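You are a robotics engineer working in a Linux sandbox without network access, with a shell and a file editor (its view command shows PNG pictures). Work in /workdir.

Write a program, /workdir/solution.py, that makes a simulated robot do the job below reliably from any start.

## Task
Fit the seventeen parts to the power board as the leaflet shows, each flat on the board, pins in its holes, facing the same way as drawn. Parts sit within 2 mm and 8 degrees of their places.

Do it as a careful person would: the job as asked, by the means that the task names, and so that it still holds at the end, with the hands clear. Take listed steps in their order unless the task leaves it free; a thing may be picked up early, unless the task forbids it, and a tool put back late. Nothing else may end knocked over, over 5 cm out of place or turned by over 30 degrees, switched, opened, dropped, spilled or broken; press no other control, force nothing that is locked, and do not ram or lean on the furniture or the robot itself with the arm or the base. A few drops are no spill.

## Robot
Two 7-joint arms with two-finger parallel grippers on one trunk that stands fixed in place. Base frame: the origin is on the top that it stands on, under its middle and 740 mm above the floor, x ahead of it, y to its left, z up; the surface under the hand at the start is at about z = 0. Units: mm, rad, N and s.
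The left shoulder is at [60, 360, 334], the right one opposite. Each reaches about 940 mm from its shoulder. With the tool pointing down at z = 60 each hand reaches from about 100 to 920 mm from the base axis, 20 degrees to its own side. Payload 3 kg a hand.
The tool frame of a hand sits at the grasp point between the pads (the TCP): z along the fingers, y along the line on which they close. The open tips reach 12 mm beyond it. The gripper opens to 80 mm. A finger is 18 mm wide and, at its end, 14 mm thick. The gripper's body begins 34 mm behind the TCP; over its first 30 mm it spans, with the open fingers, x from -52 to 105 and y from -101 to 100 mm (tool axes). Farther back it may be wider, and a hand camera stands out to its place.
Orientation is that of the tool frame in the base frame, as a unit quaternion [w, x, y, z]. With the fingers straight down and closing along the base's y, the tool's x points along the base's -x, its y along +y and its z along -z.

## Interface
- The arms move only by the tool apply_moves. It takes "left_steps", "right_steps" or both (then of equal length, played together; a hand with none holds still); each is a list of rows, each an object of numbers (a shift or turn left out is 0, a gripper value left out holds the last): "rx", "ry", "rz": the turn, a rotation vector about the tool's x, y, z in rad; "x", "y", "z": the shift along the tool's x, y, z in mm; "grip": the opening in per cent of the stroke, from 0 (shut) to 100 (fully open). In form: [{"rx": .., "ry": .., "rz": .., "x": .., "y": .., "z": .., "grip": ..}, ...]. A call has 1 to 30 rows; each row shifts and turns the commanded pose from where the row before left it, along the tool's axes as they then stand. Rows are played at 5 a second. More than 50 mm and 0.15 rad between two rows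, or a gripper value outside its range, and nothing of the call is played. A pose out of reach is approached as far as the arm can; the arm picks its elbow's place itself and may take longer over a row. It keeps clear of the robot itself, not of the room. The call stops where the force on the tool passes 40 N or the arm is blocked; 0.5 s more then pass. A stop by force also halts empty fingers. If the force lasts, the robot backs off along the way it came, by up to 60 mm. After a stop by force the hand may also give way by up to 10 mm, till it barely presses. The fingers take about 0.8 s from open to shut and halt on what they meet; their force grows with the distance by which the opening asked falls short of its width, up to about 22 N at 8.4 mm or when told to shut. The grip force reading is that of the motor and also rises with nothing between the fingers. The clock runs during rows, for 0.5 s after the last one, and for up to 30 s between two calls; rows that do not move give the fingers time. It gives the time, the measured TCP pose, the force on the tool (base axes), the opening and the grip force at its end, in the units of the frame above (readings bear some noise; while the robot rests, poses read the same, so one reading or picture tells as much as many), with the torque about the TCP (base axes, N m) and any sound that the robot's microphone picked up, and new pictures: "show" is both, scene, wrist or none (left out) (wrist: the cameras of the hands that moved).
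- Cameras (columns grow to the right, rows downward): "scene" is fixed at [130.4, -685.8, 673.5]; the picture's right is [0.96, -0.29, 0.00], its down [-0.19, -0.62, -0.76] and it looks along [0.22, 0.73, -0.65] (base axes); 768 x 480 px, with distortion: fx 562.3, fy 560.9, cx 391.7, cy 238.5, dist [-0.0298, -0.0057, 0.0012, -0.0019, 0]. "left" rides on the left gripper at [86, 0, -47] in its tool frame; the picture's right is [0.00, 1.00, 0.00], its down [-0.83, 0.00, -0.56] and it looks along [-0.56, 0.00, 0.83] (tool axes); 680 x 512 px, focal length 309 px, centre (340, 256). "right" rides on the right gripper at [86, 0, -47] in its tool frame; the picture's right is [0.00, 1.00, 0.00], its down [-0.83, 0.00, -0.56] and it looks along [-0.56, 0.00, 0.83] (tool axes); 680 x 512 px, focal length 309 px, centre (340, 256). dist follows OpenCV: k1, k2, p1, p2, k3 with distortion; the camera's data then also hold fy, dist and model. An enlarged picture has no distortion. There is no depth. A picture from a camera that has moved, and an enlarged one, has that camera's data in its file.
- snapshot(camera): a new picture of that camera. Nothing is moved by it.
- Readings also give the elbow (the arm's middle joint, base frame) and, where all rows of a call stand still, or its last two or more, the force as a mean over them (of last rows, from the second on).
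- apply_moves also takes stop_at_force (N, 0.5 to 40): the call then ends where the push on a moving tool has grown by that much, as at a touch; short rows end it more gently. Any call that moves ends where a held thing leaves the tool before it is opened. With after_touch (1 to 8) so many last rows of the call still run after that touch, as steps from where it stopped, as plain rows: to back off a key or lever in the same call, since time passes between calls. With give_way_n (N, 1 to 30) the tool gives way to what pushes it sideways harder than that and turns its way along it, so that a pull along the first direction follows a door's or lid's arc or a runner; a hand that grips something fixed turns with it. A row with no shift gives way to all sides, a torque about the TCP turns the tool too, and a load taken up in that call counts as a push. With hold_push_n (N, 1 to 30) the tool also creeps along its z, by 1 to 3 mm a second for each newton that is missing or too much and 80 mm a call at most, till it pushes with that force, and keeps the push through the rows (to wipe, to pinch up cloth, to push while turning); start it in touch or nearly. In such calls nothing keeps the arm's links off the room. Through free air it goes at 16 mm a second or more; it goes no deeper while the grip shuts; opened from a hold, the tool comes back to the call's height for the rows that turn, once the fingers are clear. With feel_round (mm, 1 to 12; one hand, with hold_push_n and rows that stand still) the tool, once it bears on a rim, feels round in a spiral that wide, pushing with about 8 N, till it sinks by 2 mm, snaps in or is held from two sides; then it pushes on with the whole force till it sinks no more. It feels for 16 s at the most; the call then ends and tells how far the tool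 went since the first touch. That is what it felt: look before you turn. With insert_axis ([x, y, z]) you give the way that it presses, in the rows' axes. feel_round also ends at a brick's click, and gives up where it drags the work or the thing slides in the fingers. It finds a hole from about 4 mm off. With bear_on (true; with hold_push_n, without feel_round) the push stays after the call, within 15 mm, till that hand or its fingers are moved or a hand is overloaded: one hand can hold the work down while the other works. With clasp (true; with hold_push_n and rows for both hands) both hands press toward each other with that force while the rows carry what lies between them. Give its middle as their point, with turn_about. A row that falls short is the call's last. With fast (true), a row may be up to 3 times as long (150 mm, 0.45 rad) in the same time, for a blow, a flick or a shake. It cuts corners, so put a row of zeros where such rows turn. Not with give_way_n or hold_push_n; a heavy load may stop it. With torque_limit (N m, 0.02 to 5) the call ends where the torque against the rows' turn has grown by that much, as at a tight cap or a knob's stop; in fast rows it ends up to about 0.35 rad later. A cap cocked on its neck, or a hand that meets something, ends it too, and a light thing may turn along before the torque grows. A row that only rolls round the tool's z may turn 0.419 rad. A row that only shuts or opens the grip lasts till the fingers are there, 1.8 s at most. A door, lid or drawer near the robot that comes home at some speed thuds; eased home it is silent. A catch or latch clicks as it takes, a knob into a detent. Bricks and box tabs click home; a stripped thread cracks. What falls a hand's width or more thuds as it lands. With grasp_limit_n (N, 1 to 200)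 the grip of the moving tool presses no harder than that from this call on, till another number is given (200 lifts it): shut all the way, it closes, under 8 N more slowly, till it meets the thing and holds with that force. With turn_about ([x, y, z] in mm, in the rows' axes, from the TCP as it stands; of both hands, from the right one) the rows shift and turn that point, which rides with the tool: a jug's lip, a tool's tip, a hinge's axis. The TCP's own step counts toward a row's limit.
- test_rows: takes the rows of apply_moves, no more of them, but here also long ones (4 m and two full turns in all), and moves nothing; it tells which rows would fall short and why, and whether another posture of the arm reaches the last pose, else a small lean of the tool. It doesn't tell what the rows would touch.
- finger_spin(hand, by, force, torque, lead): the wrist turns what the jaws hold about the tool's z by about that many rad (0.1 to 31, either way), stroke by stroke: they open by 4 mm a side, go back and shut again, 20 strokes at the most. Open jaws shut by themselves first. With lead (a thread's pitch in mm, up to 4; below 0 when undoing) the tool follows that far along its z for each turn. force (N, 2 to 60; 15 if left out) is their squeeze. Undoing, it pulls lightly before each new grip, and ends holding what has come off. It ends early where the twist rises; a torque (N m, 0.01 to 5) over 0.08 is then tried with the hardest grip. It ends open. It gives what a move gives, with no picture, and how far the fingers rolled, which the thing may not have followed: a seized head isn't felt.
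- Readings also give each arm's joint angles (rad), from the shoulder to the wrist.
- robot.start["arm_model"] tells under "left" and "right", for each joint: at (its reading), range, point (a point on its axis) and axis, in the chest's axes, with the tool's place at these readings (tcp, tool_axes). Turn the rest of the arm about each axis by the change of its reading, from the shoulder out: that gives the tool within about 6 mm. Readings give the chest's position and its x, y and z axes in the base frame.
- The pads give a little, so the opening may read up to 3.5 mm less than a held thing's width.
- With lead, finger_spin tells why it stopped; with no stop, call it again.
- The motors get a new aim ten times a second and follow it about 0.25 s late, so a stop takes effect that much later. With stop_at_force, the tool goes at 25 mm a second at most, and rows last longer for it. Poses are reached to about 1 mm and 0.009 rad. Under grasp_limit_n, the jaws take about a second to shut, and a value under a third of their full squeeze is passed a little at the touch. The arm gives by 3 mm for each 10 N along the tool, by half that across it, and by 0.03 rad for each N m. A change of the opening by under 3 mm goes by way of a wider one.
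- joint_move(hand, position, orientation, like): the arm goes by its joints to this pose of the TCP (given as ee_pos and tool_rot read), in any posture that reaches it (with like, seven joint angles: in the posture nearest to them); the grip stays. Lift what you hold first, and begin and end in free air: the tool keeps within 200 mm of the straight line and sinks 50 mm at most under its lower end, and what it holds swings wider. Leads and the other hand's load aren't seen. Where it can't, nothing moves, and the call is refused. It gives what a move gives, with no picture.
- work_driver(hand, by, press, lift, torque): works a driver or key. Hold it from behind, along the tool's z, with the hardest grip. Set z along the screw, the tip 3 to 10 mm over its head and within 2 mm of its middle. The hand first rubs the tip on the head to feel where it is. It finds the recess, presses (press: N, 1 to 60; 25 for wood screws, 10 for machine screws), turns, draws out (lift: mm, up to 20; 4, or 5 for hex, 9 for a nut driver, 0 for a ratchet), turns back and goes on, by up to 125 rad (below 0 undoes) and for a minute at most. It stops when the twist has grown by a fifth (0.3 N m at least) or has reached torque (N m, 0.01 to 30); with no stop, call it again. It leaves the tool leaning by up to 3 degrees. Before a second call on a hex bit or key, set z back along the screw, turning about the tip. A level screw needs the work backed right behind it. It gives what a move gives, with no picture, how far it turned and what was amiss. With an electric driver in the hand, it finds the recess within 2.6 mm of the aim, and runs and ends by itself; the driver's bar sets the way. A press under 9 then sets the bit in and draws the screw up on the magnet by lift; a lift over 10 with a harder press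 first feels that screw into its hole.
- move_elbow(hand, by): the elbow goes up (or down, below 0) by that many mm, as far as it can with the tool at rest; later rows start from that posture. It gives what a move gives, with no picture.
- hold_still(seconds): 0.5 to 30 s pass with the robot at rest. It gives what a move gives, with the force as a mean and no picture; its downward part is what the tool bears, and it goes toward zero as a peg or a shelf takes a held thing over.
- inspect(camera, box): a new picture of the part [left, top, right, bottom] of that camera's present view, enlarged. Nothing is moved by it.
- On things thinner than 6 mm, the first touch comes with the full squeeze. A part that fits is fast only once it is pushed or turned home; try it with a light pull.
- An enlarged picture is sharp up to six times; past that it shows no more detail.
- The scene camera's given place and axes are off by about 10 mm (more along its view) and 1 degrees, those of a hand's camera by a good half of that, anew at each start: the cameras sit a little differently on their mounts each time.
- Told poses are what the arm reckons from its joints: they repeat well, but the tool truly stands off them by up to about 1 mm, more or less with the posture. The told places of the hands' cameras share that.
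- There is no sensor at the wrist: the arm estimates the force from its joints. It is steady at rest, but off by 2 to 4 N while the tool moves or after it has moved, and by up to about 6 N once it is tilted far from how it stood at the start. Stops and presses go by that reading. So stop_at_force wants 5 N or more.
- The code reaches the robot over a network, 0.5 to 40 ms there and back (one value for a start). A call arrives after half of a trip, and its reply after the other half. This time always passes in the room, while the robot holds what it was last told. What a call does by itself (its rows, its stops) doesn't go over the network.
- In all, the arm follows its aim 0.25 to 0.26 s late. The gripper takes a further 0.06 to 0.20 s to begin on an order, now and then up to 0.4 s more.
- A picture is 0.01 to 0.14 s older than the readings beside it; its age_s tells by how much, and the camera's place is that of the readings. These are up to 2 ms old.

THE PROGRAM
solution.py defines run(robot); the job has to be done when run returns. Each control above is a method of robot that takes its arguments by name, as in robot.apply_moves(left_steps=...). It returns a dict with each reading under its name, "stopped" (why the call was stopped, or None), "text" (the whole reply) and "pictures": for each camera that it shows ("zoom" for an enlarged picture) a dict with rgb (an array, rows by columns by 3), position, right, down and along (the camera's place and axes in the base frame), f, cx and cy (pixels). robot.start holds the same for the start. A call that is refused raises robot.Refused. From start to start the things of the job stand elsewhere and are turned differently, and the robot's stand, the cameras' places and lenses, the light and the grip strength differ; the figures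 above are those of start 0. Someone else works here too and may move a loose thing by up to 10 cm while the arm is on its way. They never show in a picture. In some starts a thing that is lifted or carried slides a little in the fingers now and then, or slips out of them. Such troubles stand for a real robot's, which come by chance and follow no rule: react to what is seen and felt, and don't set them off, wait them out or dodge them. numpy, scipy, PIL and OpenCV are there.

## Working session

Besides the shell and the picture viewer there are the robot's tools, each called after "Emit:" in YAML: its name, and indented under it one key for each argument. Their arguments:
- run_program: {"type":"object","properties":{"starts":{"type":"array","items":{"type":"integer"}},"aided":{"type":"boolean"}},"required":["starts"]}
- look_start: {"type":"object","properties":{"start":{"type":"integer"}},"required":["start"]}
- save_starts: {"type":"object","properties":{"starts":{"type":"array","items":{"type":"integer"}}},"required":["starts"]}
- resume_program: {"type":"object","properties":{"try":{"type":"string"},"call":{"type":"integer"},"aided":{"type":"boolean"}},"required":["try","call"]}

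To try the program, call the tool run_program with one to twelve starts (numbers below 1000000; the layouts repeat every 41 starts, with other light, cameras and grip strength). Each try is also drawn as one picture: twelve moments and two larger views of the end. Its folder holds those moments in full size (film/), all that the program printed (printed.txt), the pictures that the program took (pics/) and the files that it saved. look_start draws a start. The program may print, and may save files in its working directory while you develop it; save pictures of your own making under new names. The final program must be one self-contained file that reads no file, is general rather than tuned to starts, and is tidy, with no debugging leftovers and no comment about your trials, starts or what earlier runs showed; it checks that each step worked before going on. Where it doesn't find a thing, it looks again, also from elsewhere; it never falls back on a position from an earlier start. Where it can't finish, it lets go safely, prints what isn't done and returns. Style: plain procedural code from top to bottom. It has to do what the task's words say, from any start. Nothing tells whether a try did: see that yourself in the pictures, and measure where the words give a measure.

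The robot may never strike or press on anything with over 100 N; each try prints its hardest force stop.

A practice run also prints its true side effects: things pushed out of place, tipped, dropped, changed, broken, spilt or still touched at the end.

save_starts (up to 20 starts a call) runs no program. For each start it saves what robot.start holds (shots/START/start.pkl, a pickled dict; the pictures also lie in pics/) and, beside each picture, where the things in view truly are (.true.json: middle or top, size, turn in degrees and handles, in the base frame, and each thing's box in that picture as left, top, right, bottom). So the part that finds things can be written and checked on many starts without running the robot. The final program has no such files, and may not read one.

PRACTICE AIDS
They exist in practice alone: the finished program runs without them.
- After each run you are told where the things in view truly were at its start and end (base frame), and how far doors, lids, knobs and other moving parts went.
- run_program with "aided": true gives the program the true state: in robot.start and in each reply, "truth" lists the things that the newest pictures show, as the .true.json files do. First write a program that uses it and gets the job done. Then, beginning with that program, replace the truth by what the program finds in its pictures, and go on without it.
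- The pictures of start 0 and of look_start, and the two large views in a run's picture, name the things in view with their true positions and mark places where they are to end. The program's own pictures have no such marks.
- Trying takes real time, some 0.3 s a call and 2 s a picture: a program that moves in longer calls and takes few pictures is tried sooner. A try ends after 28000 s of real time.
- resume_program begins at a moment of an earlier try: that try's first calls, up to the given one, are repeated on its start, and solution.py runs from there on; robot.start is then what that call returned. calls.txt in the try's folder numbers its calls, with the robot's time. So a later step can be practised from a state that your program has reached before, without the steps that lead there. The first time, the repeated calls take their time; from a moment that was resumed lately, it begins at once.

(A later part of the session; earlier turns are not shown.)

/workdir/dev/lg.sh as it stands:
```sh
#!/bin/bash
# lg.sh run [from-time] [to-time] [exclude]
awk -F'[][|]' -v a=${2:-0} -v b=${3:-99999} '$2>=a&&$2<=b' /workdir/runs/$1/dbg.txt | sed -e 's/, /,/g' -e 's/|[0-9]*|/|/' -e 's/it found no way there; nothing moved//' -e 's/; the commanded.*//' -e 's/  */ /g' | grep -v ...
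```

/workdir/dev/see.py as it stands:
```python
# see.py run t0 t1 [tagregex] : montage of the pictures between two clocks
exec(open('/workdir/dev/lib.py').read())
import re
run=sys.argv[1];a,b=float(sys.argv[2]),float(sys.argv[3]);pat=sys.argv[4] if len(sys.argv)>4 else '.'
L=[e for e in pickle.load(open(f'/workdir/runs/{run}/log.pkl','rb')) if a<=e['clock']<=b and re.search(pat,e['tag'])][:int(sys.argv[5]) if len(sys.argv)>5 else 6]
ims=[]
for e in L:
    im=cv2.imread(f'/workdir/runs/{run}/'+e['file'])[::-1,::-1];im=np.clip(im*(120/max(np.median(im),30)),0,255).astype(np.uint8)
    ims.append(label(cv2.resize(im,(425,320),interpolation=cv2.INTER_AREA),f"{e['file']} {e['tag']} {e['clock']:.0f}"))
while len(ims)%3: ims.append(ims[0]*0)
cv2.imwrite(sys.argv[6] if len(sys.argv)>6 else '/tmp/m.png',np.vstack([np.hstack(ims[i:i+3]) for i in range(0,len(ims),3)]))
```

View /tmp/m.png

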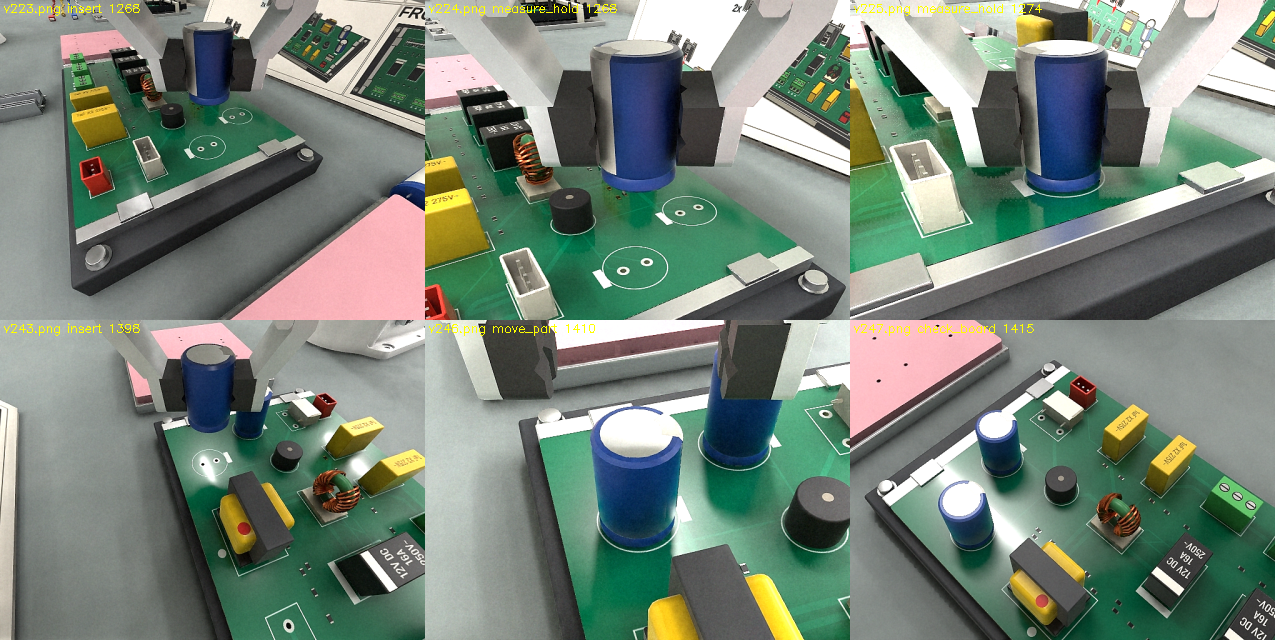

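```bash
cd /workdir && wc -l src/*.py && awk 'length>120' src/*.py && cat src/70_handle.py
```

```text
    59 src/00_head.py
    98 src/10_geom.py
   351 src/20_arm.py
   170 src/30_models.py
   371 src/40_vision.py
   235 src/50_look.py
   162 src/55_find.py
   395 src/60_plan.py
   316 src/70_handle.py
    78 src/80_run.py
  2235 total
# ---------------------------------------------------------------- handling the parts

def touch_down(hand, goal, step=5.0):
    """Moves the tool slowly to the goal, stopping at a touch; tells how far short of it the tool ends."""
    slide(hand, goal, step, stop_at_force=7)
    return apart(tool(hand), goal)[0]


def hover(hand, goal, part, before):
    """Takes the tool through free air to a pose near the part's work."""
    joints, effort = postures(hand, goal[None], obstacles(part), before)
    return bool(np.isfinite(effort[0])) and go(hand, joints[0])


def widest_opening(pose, span, boxes):
    """How far the fingers may open round a part there while they keep about as far off other things as off it."""
    def gaps(margin):
        return box_gaps(np.array([pose, raised(pose, 12)]), finger_boxes(span + 2 * margin), boxes).min(0)

    roomy = [margin for margin in (3, 4, 5.5, 7) if np.all(gaps(margin) > np.minimum(gaps(2.2) - 0.3, 0.6 * margin))]
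    return span + 2 * max(roomy, default=2.2)


def glance(hand, part, pose):
    """A fine view of a part near the fingers, taken from where the hand is."""
    point = apply(pose, MIDDLES[part.kind])
    return prepare(take_picture(hand, point, 85), all_but(part), point, 40, 0.3, True)


def holes_seen(hand, pad):
    """How many holes of the pad show as they would if it lay flat, about where it is known to be."""
    return fit_holes(take_picture(hand), pad, (5, 5, 0.1, 1e-4, 1e-4, 0.05))[1] if pad else 0


def lift_out(hand, pad, holes):
    """Lifts the gripped part and tells whether it came free; where the pad comes up too, sets it down and pries."""
    start, part = cell.aim[hand], cell.load[hand]
    for prying in (True,) if is_stuck(part) else (False, True):
        if prying:
            slide(hand, pried(part, start, width_of(hand))[0], 0.35)
        slide(hand, frame((0, 0, 12)) @ cell.aim[hand], 6)
        slide(hand, frame((0, 0, 40)) @ start, 14)
        if holes < 5 or width_of(hand) < 4 or holes_seen(hand, pad) > holes / 3:
            return True
        touch_down(hand, start)
    return False


def held_view(hand):
    """A fine view of the held part, in the tool's axes."""
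    view = glance(hand, cell.load[hand], tool(hand) @ cell.load[hand].in_hand)
    view.tool = np.eye(4)
    return view


def find_skew(hand, turn):
    """Finds how much is left of the turn by which the held part lay askew between the fingers."""
    part, views = cell.load[hand], [held_view(hand)]
    shifts = grid(range(-4, 5, 2), [0], range(-4, 5, 2), np.linspace(0, 1, 6))
    seeds = nudged(part.kind, part.in_hand, np.c_[shifts[:, :3], shifts[:, 3:] * turn])
    part.in_hand = search(part.kind, seeds, views, np.array([1, 0.3, 1, 0.02, 0.02, 0.02]), False)[0]


def pick_up(hand, part, plan):
    """Grips the part as planned and lifts it; tells whether the hand holds it."""
    way, pick, pad = plan.way, plan.way.held @ plan.grasp, pad_under(part)
    opening = widest_opening(pick, way.span, obstacles(part))
    set_grip(hand, opening)
    if not hover(hand, raised(pick, HOVER), part, way.joints):
        return False
    view = glance(hand, part, part.pose)
    seen = polish(part.kind, part.pose, [view], (0.3, 0.3, 0.1, 0.003, 0.003, 0.01), (4, 3, 2, 1.5, 1))
    shift = apply(seen, MIDDLES[part.kind]) - middle_of(part)
    shown = spots_of(view, apply(inverse(camera_of(view)) @ seen, cell.models[part.kind].body).T[None])[1].mean()
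    if quality_of(part.kind, seen, [view]) < (0.2 - 0.05 * tries_at(part)) * shown or length(shift) > 3.5:
        return False
    pick, holes = frame(shift) @ pick, holes_seen(hand, pad)
    slide(hand, raised(pick, 22), 8)
    if touch_down(hand, pick) < 3 or touch_down(hand, pick) < min(3 + 2 * tries_at(part), 7):
        if cell.reading["stopped"]:
            slide(hand, raised(tool(hand), 1.2))
        part.in_hand, planned = inverse(tool(hand)) @ pick @ inverse(plan.grasp), inverse(plan.grasp)
        set_grip(hand, 0)
        # The planned width takes in pins that the finger passes by.
        excess, skew = width_of(hand) + 0.8 - way.width, turn_of(part.pose @ inverse(way.held)) @ pick[:3, :3]
        part.in_hand[1, 3] = planned[1, 3] + planned[1, 2] * min(excess, 0) / 2
        if -3 - PIN_LENGTH * abs(planned[1, 2]) < excess < max(way.span - way.width + 1, 3):
            cell.load[hand], part.views = part, []
            if lift_out(hand, pad, holes):
                if excess > 0.6 and length(skew) > 0.1:
                    find_skew(hand, skew)
                return still_holds(hand)
            cell.load[hand] = None
        set_grip(hand, max(opening, width_of(hand) + 5))
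    slide(hand, raised(pick, 45), 12)
    look_again(middle_of(part))
    return False


def still_holds(hand):
    """Tells whether the part is still between the fingers; if it is not, looks for it."""
    part = cell.load[hand]
    if part is None or width_of(hand) > 4 and not cell.reading["stopped"]:
        return part is not None
    set_grip(hand, 0)
    if width_of(hand) > 4:
        return True
    cell.load[hand], part.pose = None, frame((*tool(hand)[:2, 3], 0))
    look_again(middle_of(part))
    return False


def held_pose(kind, before, view, down):
    """A part's pose in the fingers as the view shows it, and whether it has slid or turned there."""
    shifts = grid(np.arange(-8, 8.1, 0.5), [0], np.arange(-8, 8.1, 0.5), [0], [0], [0])
    kept = polish(kind, before, [view], (0.25, 0.3, 0.25, 0.002, 0.008, 0.002), (4, 3, 2, 1.5, 1))
    shifted = nudged(kind, before, shifts)
    merits = np.divide(*agreement(kind, shifted, [view], 2))
    downward = unit(shifts[:, :3]) @ unit(down + (0, 0, 1)) > 0.8
    sagged = shifted[np.where(downward, merits - 0.008 * length(shifts), -1).argmax()]
    slid = shifted[(merits - 0.025 * length(shifts)).argmax()]
    turns = grid(range(-8, 9, 2), [0], range(-8, 17, 2), [0], np.radians(range(-30, 31, 6)), [0])
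    turned = search(kind, nudged(kind, before, turns), [view], np.array([1.5, 0.5, 1.5, 0, 0.1, 0]), False)[0]
    poses = np.array([kept] + [polish(kind, pose, [view], (shift, 0.3, shift, turn / 4, turn, turn / 4))
                               for pose, shift, turn in ((sagged, 0.4, 0.008), (slid, 0.4, 0.008), (turned, 2.0, 0.1))])
    # In the hand's shadow the paints may be far off, so the edges alone have to speak for a change as well.
    outlined = SimpleNamespace(**vars(view) | {"evidence": 0 * view.evidence})
    qualities, edges = (np.divide(*agreement(kind, poses, [own], 3)) for own in (view, outlined))
    doubts = (0, 0.03, 0.03, 0.15) + np.minimum(0.03 * mismatch(kind, poses, kept)[0], (0, 0.07, 0.15, 0.15))
    credible = (qualities > 0.22) & (edges > edges[0] + (0, 0, 0.03, 0.03))
    index = np.argmax((qualities - qualities[0] - doubts) * credible)
    return poses[index], index > 0


def measure_hold(hand):
    """Finds from a picture how the part sits in the fingers; tells whether it has slid or turned there."""
    part = cell.load[hand]
    kind, view = part.kind, held_view(hand)
    part.in_hand, moved = held_pose(kind, part.in_hand, view, -tool(hand)[2, :3])
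    part.views = [view] + part.views * (not moved)
    if kind == "buzzer":
        part.in_hand = best_of(kind, part.in_hand @ spin(2, np.radians(np.arange(-90, 90, 3))), part.views)
    elif kind == "can capacitor":
        part.in_hand = rolled_can(part.in_hand, part.views[:3], 25)[0]
    return moved


def let_go(hand):
    """Opens the fingers as far as there is room, notes which side of the part is up, and lifts them off it."""
    part, pose = cell.load[hand], tool(hand)
    set_grip(hand, widest_opening(pose, width_of(hand) + 1, obstacles(part)))
    cell.load[hand], part.pose = None, pose @ part.in_hand
    part.laid.append(part.pose[2, :3])
    slide(hand, raised(pose, HOVER), 9)


def abandon(hand):
    """Lowers the held part onto whatever is below it, and lets it go there."""
    touch_down(hand, frame((0, 0, -tool(hand)[2, 3])) @ tool(hand))
    let_go(hand)


def set_down(hand, plan):
    """Lays the held part on the foam as planned; tells whether it did."""
    part = cell.load[hand]
    cell.tried.append(plan.release)
    if not hover(hand, raised(plan.release, HOVER), part, plan.joints):
        return False
    slide(hand, raised(plan.release, 22), 8)
    touch_down(hand, plan.release)
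    let_go(hand)
    part.pose = lowered(part.kind, levelled(part.kind, part.pose)[None])[0]
    return True


def feel_for_holes(hand):
    """Rubs the held part's pins round on what they stand on; tells whether they were felt to sink by their length."""
    before = tool(hand)
    cell.reading = cell.robot.apply_moves(**{hand + "_steps": [{"z": 0.0}] * 4}, hold_push_n=8, feel_round=3,
                                          insert_axis=(-before[2, :3]).tolist())
    cell.aim[hand] = tool(hand)
    return "sank" in str(cell.reading["stopped"]) and abs((before - tool(hand))[2, 3] - PIN_LENGTH) < 1.5


def pins_are_in(hand, seat, depth, play):
    """Whether the tips of the held part's pins are at least that deep, and within the play of the seat's holes."""
    part = cell.load[hand]
    tips = cell.models[part.kind].tips
    found = apply(inverse(seat) @ tool(hand) @ part.in_hand, tips)
    return width_of(hand) > 4 and found[:, 2].max() < -depth and length((found - tips).mean(0)[:2]) < play


def insert(hand, plan):
    """Lines the held part up over its holes and lowers its pins into them; gives the seat if they went in."""
    def goal_for(seat):
        return seat @ leaned(part.kind, inverse(part.in_hand), plan.lean)

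    part, plate, seat = cell.load[hand], plan.target.plate, plan.target.seat
    play = 3.5 if plate.kind == "board" else 18
    cell.tried.append(plan.release)
    if not hover(hand, raised(plan.release, HOVER), part, plan.joints):
        return None
    seat = fit_holes(take_picture(hand), plate, (1, 1, 1, 1e-4, 1e-4, 1e-4))[0] @ inverse(plate.pose) @ seat
    for twist in np.radians((0, 0, 10, -10, 20, -20) if part.kind in ROUND_KINDS else (0, 0)):
        if not still_holds(hand):
            break
        measure_hold(hand)
        goal = goal_for(seat @ spin(2, twist))
        if box_gaps(goal[None], hand_boxes(width_of(hand) + 3), obstacles(part)).min() < -0.5:
            break
        depth = -apply(inverse(seat) @ goal @ part.in_hand, cell.models[part.kind].tips)[:, 2].max() / 2
        if touch_down(hand, frame((0, 0, 7)) @ goal) < 4:
            lag = np.clip((goal - tool(hand))[:2, 3], -1, 1)
            touch_down(hand, frame((*lag, -1.2)) @ goal, 1)
            felt = width_of(hand) > 4 and not pins_are_in(hand, seat, depth, play) and feel_for_holes(hand)
            if felt or pins_are_in(hand, seat, depth, play):
                # The tool also gets this low where the part has given way in the fingers.
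                slid = measure_hold(hand)
                if felt and not slid and plate.kind == "board":
                    part.in_hand = inverse(tool(hand)) @ goal_for(seat) @ part.in_hand
                if pins_are_in(hand, seat, depth if slid else depth / 2, play):
                    dragged = (tool(hand) @ part.in_hand - seat)[:2, 3] * (plate.kind == "pad")
                    return frame((*dragged, 0)) @ seat
        slide(hand, frame((0, 0, 24)) @ tool(hand), 6)
    return None


def press_home(hand, plan, seat):
    """Presses a part whose pins are in its holes flat on the board; one that leans is first let sink upright."""
    part = cell.load[hand]
    if plan.lean:
        set_grip(hand, width_of(hand) + 4.5)
        slide(hand, frame((*(seat @ inverse(part.in_hand) - tool(hand))[:2, 3], 0)) @ tool(hand))
        part.in_hand = inverse(tool(hand)) @ seat
        set_grip(hand, 0)
    slide(hand, frame((0, 0, -3.5)) @ tool(hand), 1, stop_at_force=16)
    slide(hand, tool(hand))


def is_seated(kind, seat, views):
    """Whether the views show a part of that kind flat in its seat and facing the right way."""
    poses = np.array([polish(kind, seat, [view], (0.5, 0.5, 0.1, 0.02, 0.02, 0.02)) for view in views])
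    distance, angle = np.median(mismatch(kind, poses, seat), 1)
    quality, turned = np.mean([np.divide(*agreement(kind, pose @ spin(2, [0, np.pi]), [view], 3))
                               for pose, view in zip(poses, views)], 0)
    least = (0.3 if len(views) == 1 else 0.12) - 0.14 * (kind == "heat sink")
    return distance < 2.4 and angle < 6 * DEGREE and quality > max(turned - 0.04, least)


def stand_in_holes(hand, plan, place):
    """Stands the held part in the planned holes of the board or the foam; tells whether it was let go there."""
    part, seat, on_board = cell.load[hand], insert(hand, plan), plan.target.plate.kind == "board"
    if seat is None:
        find_pads_near(hand, plan.target.seat[:3, 3])
        return False
    if on_board:
        press_home(hand, plan, seat)
    let_go(hand)
    part.checked = is_seated(part.kind, seat, [glance(hand, part, seat)]) and apart(seat, plan.target.seat)[0] < 5
    part.pose = seat if part.checked else plan.target.seat
    if on_board and part.checked:
        part.place = place
    elif on_board:
        examine(hand, part)
    return True


def deliver(hand, place):
    """Takes the held part to its place or to the foam; where neither works, lowers it onto what is below it."""
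    for attempt in range(6):
        measure_hold(hand)
        plan = plan_end(hand, place if attempt < 2 else None)
        if plan is None:
            break
        if (stand_in_holes(hand, plan, place) if plan.target else set_down(hand, plan)) or not still_holds(hand):
            return
    abandon(hand)


def drag(part):
    """Draws a part that can't be gripped into the open under the fingertips; tells whether there was a way to."""
    for hand in sorted(HANDS, key=lambda hand: -SIDE[hand] * part.pose[1, 3]):
        press, shift = plan_drag(hand, part) or (None, None)
        if press is None:
            continue
        cell.tried.append(press)
        set_grip(hand, 0)
        if hover(hand, raised(press, HOVER), part, None):
            if slide(hand, raised(press, 12), 8) and touch_down(hand, raised(press, -5), 1) < 9:
                slide(hand, frame(shift - (0, 0, 1.2)) @ tool(hand), 3, stop_at_force=20)
            slide(hand, raised(tool(hand), HOVER), 9)
            look_again(middle_of(part) + shift / 2)
            return True
    return False


def move_part(part, place):
    """Takes a part one move nearer to sitting at its place, or to the foam; tells whether there was a way to."""
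    plans = {}
    for hand in hands_for(middle_of(part)):
        plans[hand] = plan_move(hand, part, place)
        if plans[hand] and plans[hand].cost < MOVE_COST * (moves_left(part.pose[2, 2]) - 0.3):
            break
    hand = min(plans, key=lambda hand: plans[hand].cost if plans[hand] else np.inf)
    if not part.checked:
        if not examine(hand, part) or part.place:
            return True
        plans[hand] = plan_move(hand, part, place)
    plan, part.checked = plans[hand], False
    if plan and pick_up(hand, part, plan):
        deliver(hand, place)
    elif plan:
        cell.tried.append(plan.way.held @ plan.grasp)
    return plan is not None
```

```bash
cd /workdir && python3 dev/see.py 037_start39 1274 1300; grep -n "t=12[5-9]\|t=13" runs/037_start39/dbg.txt | head -5; dev/lg.sh 037_start39 1240 1330 | cut -c1-200 | head -80
```

```text
[1259|222] pick_up True #1004 BOARD c4.8 w22/22 t15,-9>-11 l0 q[0.75] w20.9
[1274|225] touch_down [0.2 0.9 1.3] F[0.4,4.0,3.4] 
[1277|226] press_home [0.2 0.5 0. ] F[-2.0,1.4,1.4] w20.9
[1280|227] fill ==== True ('can capacitor',97,9)
[1280|227] -- move 1031 can ca[428,-269,11]t90y-90
[1311|231] pick_up True #1044 lay2 c14.8 w22/22 t5,0>4 q[0.69] w20.6
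[1318|232] set_down True can ca[366,-301,29]t90y-90
[1318|232] -- move 1060 can ca[366,-301,29]t90y-90
```

View /tmp/m.png

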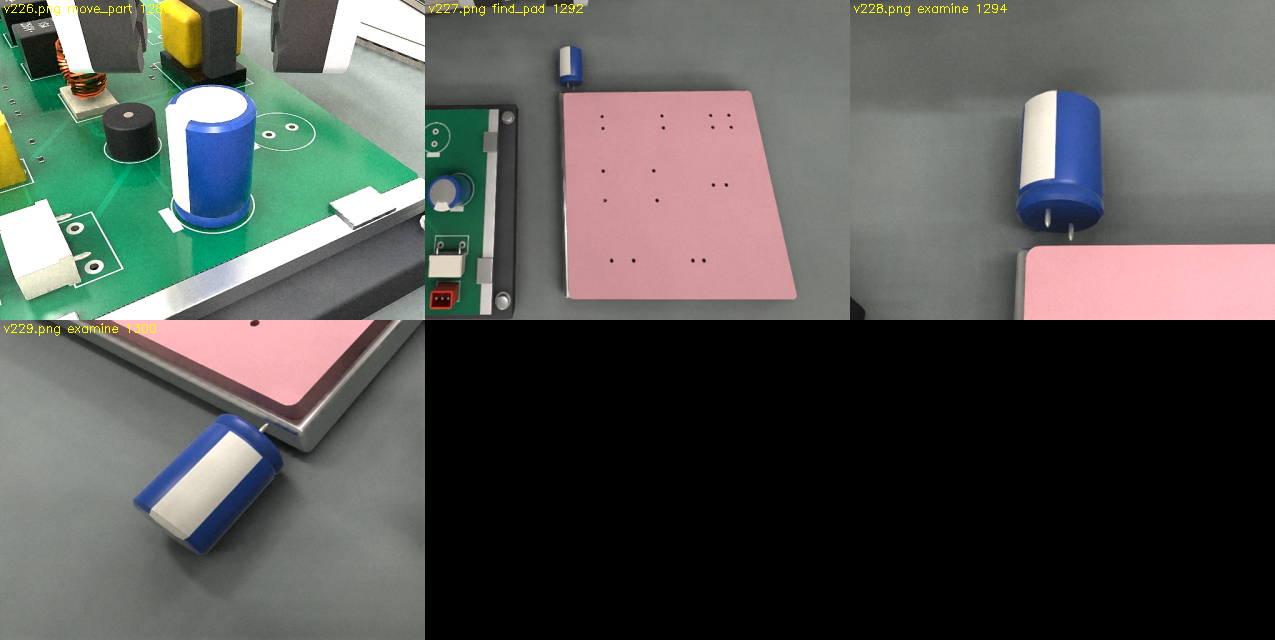

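```bash
cd /workdir && dev/lg.sh 037_start39 1280 1500 | cut -c1-200 | head -80; cat dev/see.py
```

```text
[1280|227] fill ==== True ('can capacitor',97,9)
[1280|227] -- move 1031 can ca[428,-269,11]t90y-90
[1311|231] pick_up True #1044 lay2 c14.8 w22/22 t5,0>4 q[0.69] w20.6
[1318|232] set_down True can ca[366,-301,29]t90y-90
[1318|232] -- move 1060 can ca[366,-301,29]t90y-90
[1350|236] pick_up True #1072 PAD c12.2 w22/22 t49,-0>-41 l0 q[0.79] w20.6
[1366|239] touch_down [-0.1 0. 1.6] F[2.0,2.3,0.2] stop
[1370|241] -- move 1098 can ca[376,-294,34]t0y90
[1383|242] pick_up True #1098 BOARD c2.8 w22/22 t-0,0>-0 l0 q[0.56] w21.1
[1386|243] REFUSED 1111 joint_move right [2.37,0.19,-2.0,2.94,0.54,0.33,-1.37] [1.19,-0.12,-0.95,2.9,-0.39,0.4,-1.39] [373.0,-257.0,104.0]
[1404|245] touch_down [0.2 0.1 1.2] F[0.3,2.7,2.5] stop
[1408|246] press_home [ 0. -0.1 0. ] F[0.8,2.9,2.3] w21.1
[1410|247] fill ==== True ('can capacitor',75,49)
[1423|250] is_seated False white -0.10 
[1436|254] check_board 14
[1436|254] -- move 1150 white [275,-175,29]t89y89
[1469|257] pick_up True #1159 BOARD c19.5 w22/22 t64,-2>-11 l15 q[0.62] w21.4
[1469|258] low_way NONE
[1480|260] touch_down [ 0.6 -0.1 1.6] F[2.1,-1.8,1.6] 
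[1486|261] press_home [ 4.7 0.1 -0.8] F[-0.4,0.0,0.5] w21.4
[1488|262] fill ==== True ('white socket',95,-29)
[1498|265] check_board 15
[1498|265] -- move 1195 heat s[384,83,26]t54y144
# see.py run t0 t1 [tagregex] : montage of the pictures between two clocks
exec(open('/workdir/dev/lib.py').read())
import re
run=sys.argv[1];a,b=float(sys.argv[2]),float(sys.argv[3]);pat=sys.argv[4] if len(sys.argv)>4 else '.'
L=[e for e in pickle.load(open(f'/workdir/runs/{run}/log.pkl','rb')) if a<=e['clock']<=b and re.search(pat,e['tag'])][:int(sys.argv[5]) if len(sys.argv)>5 else 6]
ims=[]
for e in L:
    im=cv2.imread(f'/workdir/runs/{run}/'+e['file'])[::-1,::-1];im=np.clip(im*(120/max(np.median(im),30)),0,255).astype(np.uint8)
    ims.append(label(cv2.resize(im,(425,320),interpolation=cv2.INTER_AREA),f"{e['file']} {e['tag']} {e['clock']:.0f}"))
while len(ims)%3: ims.append(ims[0]*0)
cv2.imwrite(sys.argv[6] if len(sys.argv)>6 else '/tmp/m.png',np.vstack([np.hstack(ims[i:i+3]) for i in range(0,len(ims),3)]))
```

```bash
cd /workdir && grep -n "" runs/037_start39/calls.txt | sed -n 1018,1034p | cut -c1-330; cat src/00_head.py src/20_arm.py
```

```text
1018:1018 1264.1 s joint_move
1019:1019 1266.3 s joint_move
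1020:1020 1267.4 s joint_move
1021:1021 1268.4 s hold_still
1022:1022 1268.4 s snapshot
1023:1023 1268.5 s inspect
1024:1024 1271.3 s apply_moves
1025:1025 1273.6 s apply_moves
1026:1026 1273.7 s inspect
1027:1027 1276.2 s apply_moves
1028:1028 1276.9 s apply_moves
1029:1029 1278.1 s apply_moves
1030:1030 1279.6 s apply_moves
1031:1031 1279.6 s inspect
1032:1032 1283.3 s joint_move
1033:1033 1286.1 s joint_move
1034:1034 1288.0 s joint_move
"""Fits the seventeen parts to the power board in the leaflet's order.

The hand cameras find the board, the foam pads, the leaflet and the parts by matching small solid models to the
pictures. A part that does not stand on its pins is first stood up on a foam pad. It is then lined up over its holes
by sight, pressed home and checked. Lengths are in mm, angles in rad, and a pose is a 4 x 4 matrix in the base frame.
"""
import functools
import itertools
from types import SimpleNamespace

import cv2
import numpy as np
from scipy.optimize import least_squares
from scipy.sparse.csgraph import dijkstra
from scipy.spatial import ConvexHull
from scipy.spatial.transform import Rotation

DEGREE = np.pi / 180
HANDS = ("left", "right")
SIDE = {"left": 1, "right": -1}

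# The leaflet's steps: the kind of part and its place on the board. A fitted part's axes are those of the board.
STEPS = [
    [("buzzer", 58, 0), ("white socket", 95, -29), ("red socket", 95, -58)],
    [("terminal block", -92, -52), ("terminal block", -16, -52), ("terminal block", -54, -52)],
    [("relay", -92, -3), ("relay", -54, -3), ("relay", -16, -3)],
    [("choke", 22, -3), ("film capacitor", 22, -48), ("film capacitor", 54, -48)],
    [("transformer", 22, 46), ("can capacitor", 97, 9), ("can capacitor", 75, 49)],
    [("heat sink", -88, 48), ("heat sink", -34, 48)],
]
PLACES = [place for step in STEPS for place in step]
# The places for which each of the two foam pads has holes.
KITS = [
    [("heat sink", -47.1, 52.4), ("heat sink", 4.9, 52.4), ("transformer", 54.8, 50.4), ("relay", -51.2, 0.4),
     ("relay", -9.2, 0.4), ("relay", 32.8, 0.4), *[("terminal block", x, -51.6) for x in (-49.3, -4.3, 40.7)]],
    [("can capacitor", -48.4, 50.4), ("can capacitor", 1.6, 50.4), ("choke", 49.6, 50.4), ("buzzer", 39.6, 0.4),
     ("film capacitor", -50.4, 0.4), ("film capacitor", -10.4, 0.4), ("white socket", -40.3, -51.6),
     ("red socket", 14.7, -51.6)],
]
PINS = {
    "buzzer": [(-5, 0), (5, 0)],
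    "white socket": [(-8, 0), (8, 0)],
    "red socket": [(-4, 0), (4, 0)],
    "terminal block": [(-7.5, 0), (7.5, 0)],
    "relay": [(0, -11), (-3.75, 11), (3.75, 11)],
    "choke": [(-7.5, -5), (7.5, -5), (-7.5, 5), (7.5, 5)],
    "film capacitor": [(0, -11), (0, 11)],
    "transformer": [(-12, -9), (12, -9), (-6, 9), (6, 9)],
    "can capacitor": [(0, -5), (0, 5)],
    "heat sink": [(-12.5, 0), (12.5, 0)],
}
PIN_LENGTH = 4.5
BOARD_TOP = 24.0
FOAM_TOP = 18.0

# What the program knows at present: filled in by run().
cell = SimpleNamespace()


# ---------------------------------------------------------------- the arms

# For each joint, its place in the axes of the link before it and the axis that it turns about.
CHAIN = [((0, 0, 0), 2), ((0, 0, 0), 1), ((0, 0, 316), 2), ((82.5, 0, 0), 1), ((-82.5, 0, 384), 2), ((0, 0, 0), 1),
         ((-88, 0, 207.1), 2)]
JOINT_LOW = np.array([-2.862, -1.728, -2.862, 0.105, -2.862, -0.576, -3.648])
JOINT_HIGH = np.array([2.862, 1.728, 2.862, 3.037, 2.862, 3.124, 2.077])
PARKED = np.array([-0.7, -0.6, 0.0, 2.1, 0.0, 1.64, -0.7])
SWIVELS = np.radians(np.arange(-180, 180, 3))
# Balls round the right arm, whose mirror image the left one is: the link, the place in its axes and the radius.
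ARM_BALLS = np.array([(2, 0, 0, -45, 68), (3, 0, 55, 0, 62), (3, 0, -55, 0, 62), (3, -60, 0, 60, 75),
                      (4, 0, 0, -260, 62), (4, 0, 0, -190, 65), (4, 0, 60, -120, 50), (4, 0, 85, -55, 45),
                      (4, 0, 75, 0, 58), (4, 0, 0, 0, 58), (5, -88, 0, -25, 56), (5, -88, 0, 35, 50)], float)
FINGERS_DOWN = np.diag([-1.0, 1.0, -1.0, 1.0])
CAMERA_MOUNT = frame((86, 0, -48), Rotation.from_euler("xyz", (-34.2, 0, 90), degrees=True).as_rotvec())
FULL_OPENING = 80.0
PAD_HALF_WIDTH, PAD_BACK, PAD_TIP = 9.0, -7.0, 12.0


def joint_senses(hand):
    return np.array([-SIDE[hand] if axis == 2 else 1 for _, axis in CHAIN])


def links(hand, joints):
    """The poses of the seven links; the last one is the tool's."""
    angles = np.asarray(joints, float) * joint_senses(hand)
    pose, poses = frame((60, 360 * SIDE[hand], 334)), []
    for index, (place, axis) in enumerate(CHAIN):
        one, two = (axis + 1) % 3, (axis + 2) % 3
        step = np.zeros(angles.shape[:-1] + (4, 4))
        step[..., one, one] = step[..., two, two] = np.cos(angles[..., index])
        step[..., two, one] = np.sin(angles[..., index])
        step[..., one, two] = -step[..., two, one]
        step[..., axis, axis] = step[..., 3, 3] = 1
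        step[..., :3, 3] = place
        pose = pose @ step
        poses.append(pose)
    return np.stack(poses, -3)


def joint_room(joints):
    return np.minimum(joints - JOINT_LOW, JOINT_HIGH - joints)


def in_range(joints):
    middle = (JOINT_LOW + JOINT_HIGH) / 2
    return (joints - middle + np.pi) % (2 * np.pi) - np.pi + middle


def solve_near(hand, goals, joints):
    """Joint angles for the tool poses, near the given ones, and which of them are good."""
    for _ in range(7):
        poses = links(hand, joints)
        tip = poses[:, 6]
        axes = np.stack([poses[:, i, :3, axis] for i, (_, axis) in enumerate(CHAIN)], 1) * joint_senses(hand)[:, None]
        rates = np.concatenate([np.cross(axes, tip[:, None, :3, 3] - poses[:, :, :3, 3]) / 300, axes], 2)
        error = np.hstack([(goals - tip)[:, :3, 3] / 300, turn_of(goals[:, :3, :3] @ tip[:, :3, :3].swapaxes(1, 2))])
        change = (rates @ np.linalg.solve(rates.swapaxes(1, 2) @ rates + 0.002 * np.eye(6), error[..., None]))[..., 0]
        joints = joints + change / np.maximum(np.abs(change).max(1, keepdims=True) / 0.5, 1)
    return joints, (length(error) < 0.01) & (joint_room(joints).min(1) > 0.05)


def solve_all(hand, goals):
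    """For each tool pose, the joint angles with the wrist in steps round the tool's axis; NaN where none exist."""
    x, y, z = apply(inverse(goals), (60, 360 * SIDE[hand], 334)).T[..., None]
    roll = SWIVELS - np.arctan2(y, x)
    # The shoulder's place from the wrist: in the axes of the link after the wrist, then in those of the forearm.
    x, y, z = np.hypot(x, y) * np.cos(SWIVELS) - 88, np.hypot(x, y) * np.sin(SWIVELS), z + 207.1
    upper, fore = complex(316, 82.5), complex(384, 82.5)
    with np.errstate(invalid="ignore"):
        bend = np.arccos((x ** 2 + y ** 2 + z ** 2 - abs(upper) ** 2 - abs(fore) ** 2) / abs(2 * upper * fore))
        bend += np.angle(upper * fore)
        back = -upper * np.exp(-1j * bend) - fore.conjugate()
        twist = np.arcsin(-y / back.imag)
    twist = np.stack([twist, np.pi - twist])
    pitch = np.arctan2(back.imag * np.cos(twist), back.real) - np.arctan2(x, z)
    joints = in_range(np.stack(np.broadcast_arrays(0, 0, 0, bend, twist, pitch, roll), -1) * joint_senses(hand))
    branch, goal, swivel = np.nonzero(joint_room(joints).min(-1) > 0)
    turns = goals[goal, :3, :3] @ links(hand, joints[branch, goal, swivel])[:, 6, :3, :3].swapaxes(1, 2)
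    found = np.full((len(goals), 2, 2, len(SWIVELS), 7), np.nan)
    for index, sign in enumerate((1, -1)):
        shoulder = np.c_[np.arctan2(sign * turns[:, 1, 2], sign * turns[:, 0, 2]),
                         sign * np.arccos(np.clip(turns[:, 2, 2], -1, 1)),
                         np.arctan2(sign * turns[:, 2, 1], -sign * turns[:, 2, 0])] * joint_senses(hand)[:3]
        found[goal, index, branch, swivel] = np.c_[shoulder, joints[branch, goal, swivel, 3:]]
    return found.reshape(len(goals), -1, 7)


def finger_boxes(opening, width=None):
    """Boxes round both fingers in the tool's axes, over their way from the opening to the width."""
    outer, inner = opening / 2, (opening if width is None else width) / 2
    boxes = []
    for side in spin(2, [0, np.pi]):
        slant = side @ frame((0, outer + 12.8, -14.7), (36 * DEGREE, 0, 0))
        boxes += [box((-PAD_HALF_WIDTH, PAD_HALF_WIDTH), (inner, outer + 14.3), (PAD_BACK, PAD_TIP), side),
                  box((-10, 10), (-6, 6), (-12, 8), slant, 0.5),
                  box((-11, 11), (outer + 10.5, outer + 25.5), (-35, -22), side, 1.0)]
    return boxes


def hand_boxes(opening, width=None):
    """Boxes round the fingers, the gripper's body and the camera in the tool's axes."""
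    stalk = frame((91.5, 0, -66.5), (0, -34 * DEGREE, 0))
    return finger_boxes(opening, width) + [
        box((-18, 18), (-103, 103), (-62, -35.5), margin=4.0), box((-30, 30), (-103, 103), (-105, -55), margin=5.0),
        box((-52, -30), (-16, 16), (-82, -44.5), margin=2.5), box((-75, 12), (-12.5, 12.5), (-12, 12), stalk, 2.5),
        box((-25, 25), (-75, 75), (-140, -120), margin=25.0)]


def arm_gaps(hand, joints, boxes):
    """For each set of joint angles, the least gap between the arm's links and each of the boxes."""
    poses = links(hand, joints)[:, ARM_BALLS[:, 0].astype(int)]
    centres = (poses[..., :3, :3] @ (ARM_BALLS[:, 1:4] * (1, -SIDE[hand], 1))[..., None])[..., 0] + poses[..., :3, 3]
    return (point_gaps(centres, boxes) - ARM_BALLS[:, 4:]).min(1)


def furniture():
    """Boxes round the table, the wall behind it, the stand, the arms' feet and the room that the arms leave them."""
    boxes = [box((-400, 1200), (-1500, 1500), (-100, 0)), box((cell.wall, 1200), (-1500, 1500), (0, 2000)),
             box((-30, 30), (-30, 30), (0, 28), margin=22.0), box((-110, 73), (-27, 27), (90, 108), margin=3.0),
             box((-15, 15), (-15, 15), (0, 1500), margin=12.0)]
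    for hand in HANDS:
        foot = frame((60, 360 * SIDE[hand], 0))
        boxes += [box((-80, 0), (-4, 4), (0, 40), foot, 74.0), box((-150, -20), (-95, 95), (0, 25), foot),
                  box((0, 0), (0, 0), (0, 334), foot, 66.0), box((0, 0), (0, 0), (0, 334), foot, 100.0),
                  box((0, 0), (0, 0), (300, 350), foot, 133.0)]
    return boxes


def all_but(*exempt):
    return [thing for thing in cell.fixtures + cell.parts if not any(thing is other for other in exempt)]


def obstacles(*exempt):
    """Boxes round all that is known to be there, but for the given things."""
    return furniture() + cell.unknown + [(thing.pose @ pose, half, margin + thing.doubt)
                                         for thing in all_but(*exempt) for pose, half, margin in BOUNDS[thing.kind]]


def postures(hand, goals, boxes, before=None):
    """For each tool pose, the best joint angles that keep the arm clear, and their cost; infinite where none do."""
    before = joints_of(hand) if before is None else before
    found = solve_all(hand, goals)
    unchecked = np.isfinite(found[..., 0])
    joints, costs = found[unchecked], np.full(unchecked.shape, np.inf)
    strain = np.where(joint_room(joints) > 0.07, 25 * np.maximum(0.35 - joint_room(joints), 0) ** 2, np.inf).sum(1)
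    # The arm is sure to find its way only while the shoulder and the wrist are not turned over.
    overturn = np.minimum(np.maximum(np.abs(joints[:, :5:2]) - 1.5, 0) * (3, 10, 50), 13).sum(1)
    costs[unchecked] = (strain + overturn + 0.5 * np.abs(joints - before).max(1) + 0.6 * np.abs(joints[:, 4])
                        + 8 * np.maximum(1.15 - joints[:, 3], 0))
    for ranked in np.argsort(costs, 1).T:
        best = np.where(unchecked, np.inf, costs).min(1)
        open_goals = np.nonzero(costs[np.arange(len(goals)), ranked] < best)[0]
        if not len(open_goals):
            break
        at = open_goals, ranked[open_goals]
        gaps = arm_gaps(hand, found[at], boxes).min(1)
        costs[at] += np.where((gaps > 15) & (found[at][:, 3] > 0.65), 0.1 * np.maximum(32 - gaps, 0), np.inf)
        unchecked[at] = False
    joints, costs = found[np.arange(len(goals)), costs.argmin(1)], costs.min(1)
    for distance, angle in (apart(goals, pose) for pose in cell.barred[hand]):
        costs += 12 * np.exp(-(distance / 60) ** 2 - (angle / 0.6) ** 2)
    other_foot = length(apply(goals, (0, 0, -60))[:, :2] - (60, -360 * SIDE[hand]))
    return joints, costs + np.maximum(270 - other_foot, 0) / 8


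# ---------------------------------------------------------------- moving

def tool(hand):
    """The tool's pose as it was last read."""
    w, x, y, z = cell.reading[hand + "_tool_rot"]
    return frame(cell.reading[hand + "_ee_pos"], Rotation.from_quat((x, y, z, w)).as_rotvec())


def joints_of(hand):
    return np.array(cell.reading[hand + "_joint angles"], float)


def width_of(hand):
    return cell.reading[hand + "_grip_width"]


def settle(hand, goal):
    """Notes what the arm is now aiming at, and tells whether it got to the goal."""
    distance, angle = apart(tool(hand), goal)
    arrived = not cell.reading["stopped"] and distance < 4 and angle < 0.04
    cell.aim[hand] = goal if arrived else tool(hand)
    return arrived


def rows_between(start, goal, step):
    turn, shift = turn_of(inverse(start) @ goal), goal[:3, 3] - start[:3, 3]
    count = int(min(np.ceil(max(length(shift) / step, length(turn) / 0.12, 1)), 30))
    rows = []
    for index in range(count):
        axes = (start @ frame(turn=turn * index / count))[:3, :3]
        rows.append(dict(zip(("x", "y", "z", "rx", "ry", "rz"), (np.r_[shift @ axes, turn] / count).tolist())))
    return rows


def slide(hand, goal, step=35.0, **options):
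    """Moves the tool in a straight line, and tells whether it got there."""
    cell.reading = cell.robot.apply_moves(**{hand + "_steps": rows_between(cell.aim[hand], goal, step)}, **options)
    return settle(hand, goal)


def set_grip(hand, opening):
    row = {"grip": float(np.clip(100 * opening / FULL_OPENING, 0, 100))}
    cell.reading = cell.robot.apply_moves(**{hand + "_steps": [row]})
    settle(hand, cell.aim[hand])


def clearances(hand, joints):
    """For each posture, the gaps to each obstacle: first from the hand and what it holds, then from the arm."""
    load = cell.load[hand]
    boxes, riders = obstacles(load), hand_boxes(width_of(hand))
    if load is not None:
        riders += [(load.in_hand @ pose, half, 4.0) for pose, half, _ in BOUNDS[load.kind]]
    return np.c_[box_gaps(links(hand, joints)[:, 6], riders, boxes), arm_gaps(hand, joints, boxes) + 3]


def is_clear(hand, start, end, slack=0.0):
    """Whether the straight way between two postures keeps off everything, or draws away from it at its ends."""
    swing = np.abs(end - start).max()
    share = np.linspace(0, 1, int(swing / 0.06) + 6)[:, None]
    gaps = clearances(hand, start + share * (end - start))
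    ramps = np.minimum(gaps[0] + 15 * swing * share, gaps[-1] + 15 * swing * (1 - share)) - 2
    return np.all(gaps > np.minimum(ramps, np.clip(ramps.min(1, keepdims=True), 8, 16)) - slack)


def low_way(hand, end):
    """Postures a short way apart, in which the tool keeps near the straight line and no higher than it needs to."""
    start = joints_of(hand)
    first, last = links(hand, [start, end])[:, 6, :3, 3]
    share = np.linspace(0, 1, int(max(length(last - first) / 75, np.abs(end - start).max() / 0.6)) + 2)[:, None]
    joints, line = start + share * (end - start), first + share * (last - first)
    least = min(clearances(hand, [start, end]).min(), 18) - 2
    for rise, bulge in itertools.product((0, 25, 50, 90, 150), (0, 0.5, 1)):
        goals = links(hand, joints)[:, 6]
        goals[:, :3, 3] = line + (goals[:, :3, 3] - line) * (bulge, bulge, 0) + (0, 0, rise)
        way, good = solve_near(hand, goals, joints)
        way = [start, *way, end] if rise else list(way)
        legs = itertools.pairwise(way)
        if good.all() and clearances(hand, way).min() > least and all(is_clear(hand, *leg) for leg in legs):
            return way[1:]
    return None


def shortest_way(hand, nodes):
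    """The quickest clear way from the first of the postures to the second, by way of any others."""
    times, clear = np.abs(nodes[:, None] - nodes).max(2) + 0.5, set()
    for _ in range(400):
        totals, previous = dijkstra(times, indices=1, return_predecessors=True)
        if totals[0] == np.inf:
            break
        route = [0]
        while route[-1] != 1:
            leg = route[-1], previous[route[-1]]
            if leg not in clear and not is_clear(hand, *nodes[list(leg)]):
                times[leg] = times[leg[::-1]] = 0
                break
            clear.add(leg)
            route.append(leg[1])
        else:
            return list(nodes[route[1:]])
    return None


def explore(hand, ends):
    """Postures that lead from one end to the other, found by growing a tree of short clear legs from each."""
    trees, least = [[[end]] for end in ends], min(clearances(hand, ends).min(), 16) - 3
    low, high = np.min([*ends, PARKED], 0) - 0.7, np.max([*ends, PARKED], 0) + 0.7
    for _ in range(3000):
        own, other = sorted(trees, key=len)
        aim = np.clip(cell.random.uniform(low, high), JOINT_LOW + 0.07, JOINT_HIGH - 0.07)
        route = min(own, key=lambda route: length(route[-1] - aim))
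        step = route[-1] + cell.random.uniform(0.1, 0.4) * unit((aim - route[-1]) * cell.random.random(7) ** 2)
        if clearances(hand, [step]).min() > least and is_clear(hand, route[-1], step):
            own.append(route + [step])
            meeting = min(other, key=lambda route: length(route[-1] - step))
            if is_clear(hand, step, meeting[-1]):
                return own[-1][1:] + meeting[1:]
    return []


def find_way(hand, end):
    """Postures to pass, so that the hand and what it holds get to the end without touching anything."""
    ends = np.array([joints_of(hand), end])
    poses = links(hand, ends)[:, 6]
    outward = unit((poses[:, :3, 3] - (60, 360 * SIDE[hand], 0)) * (1, 1, 0))
    lifts = [frame(outward * out + (0, 0, up)) @ poses for out, up in ((0, 70), (0, 200), (60, 50), (160, 200))]
    lifted, good = solve_near(hand, np.concatenate(lifts), np.tile(ends, (len(lifts), 1)))
    headings = [*np.clip(ends[:, 0] + 0.6 * ends[:, 2], -1.2, 0.9), 0.0]
    high = [(heading, -0.45, 0, 2.15, 0, 1.45, roll) for heading in headings for roll in ends[:, 6]]
    stops = np.array([*lifted[good], *high])
    stops = stops[(clearances(hand, stops).min(1) > 14) & (stops[:, 3] > 1)]
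    return shortest_way(hand, np.r_[ends, stops]) or shortest_way(hand, np.array([*ends, *explore(hand, ends)]))


def swing_to(hand, end):
    """Goes straight to a posture by the joints, in stages where the tool would stray far from a straight line."""
    share = np.linspace(0, 1, 9)[:, None]
    joints = joints_of(hand) + share * (end - joints_of(hand))
    poses = links(hand, joints)[:, 6]
    path = poses[:, :3, 3]
    strays = length(path - path[0] - share * (path[-1] - path[0])).max() > 160
    if not strays and path[:, 2].min() > min(path[0, 2], path[-1, 2]) - 35:
        x, y, z, w = Rotation.from_matrix(poses[-1, :3, :3]).as_quat().tolist()
        try:
            cell.reading = cell.robot.joint_move(hand=hand, position=path[-1].tolist(), orientation=[w, x, y, z],
                                                 like=end.tolist())
            return settle(hand, poses[-1])
        except cell.robot.Refused:
            if np.abs(end - joints[0]).max() < 0.7:
                return slide(hand, poses[-1], 20)
    return swing_to(hand, joints[4]) and is_clear(hand, joints_of(hand), end, 6) and swing_to(hand, end)


def travel(hand, end):
    """Takes the arm to a posture through free air, low and slowly if it holds a part; tells whether it got there."""
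    for _ in range(2):
        way = cell.load[hand] and low_way(hand, end) or find_way(hand, end)
        if way and all(is_clear(hand, joints_of(hand), posture, 6) and swing_to(hand, posture) for posture in way):
            return True
        if way and cell.reading["stopped"]:
            return False
    cell.barred[hand].append(links(hand, end)[6])
    return False


def park(hand):
    return apart(tool(hand), links(hand, PARKED)[6])[0] < 10 or travel(hand, PARKED)


def go(hand, end):
    """Takes the other arm out of the way and this one to a posture, where it is let come to rest."""
    arrived = park(HANDS[1 - HANDS.index(hand)]) and travel(hand, end)
    if arrived:
        cell.reading = cell.robot.hold_still(seconds=0.5)
    return arrived


def draw_back(hand):
    """Lifts the hand over all that stands on the table and brings it in toward its shoulder."""
    goal = cell.aim[hand].copy()
    goal[2, 3] = max(goal[2, 3], 430)
    slide(hand, goal)
    outward = np.r_[goal[:2, 3] - (60, 360 * SIDE[hand]), 0]
    slide(hand, frame(unit(outward) * 400 - outward) @ goal)
```

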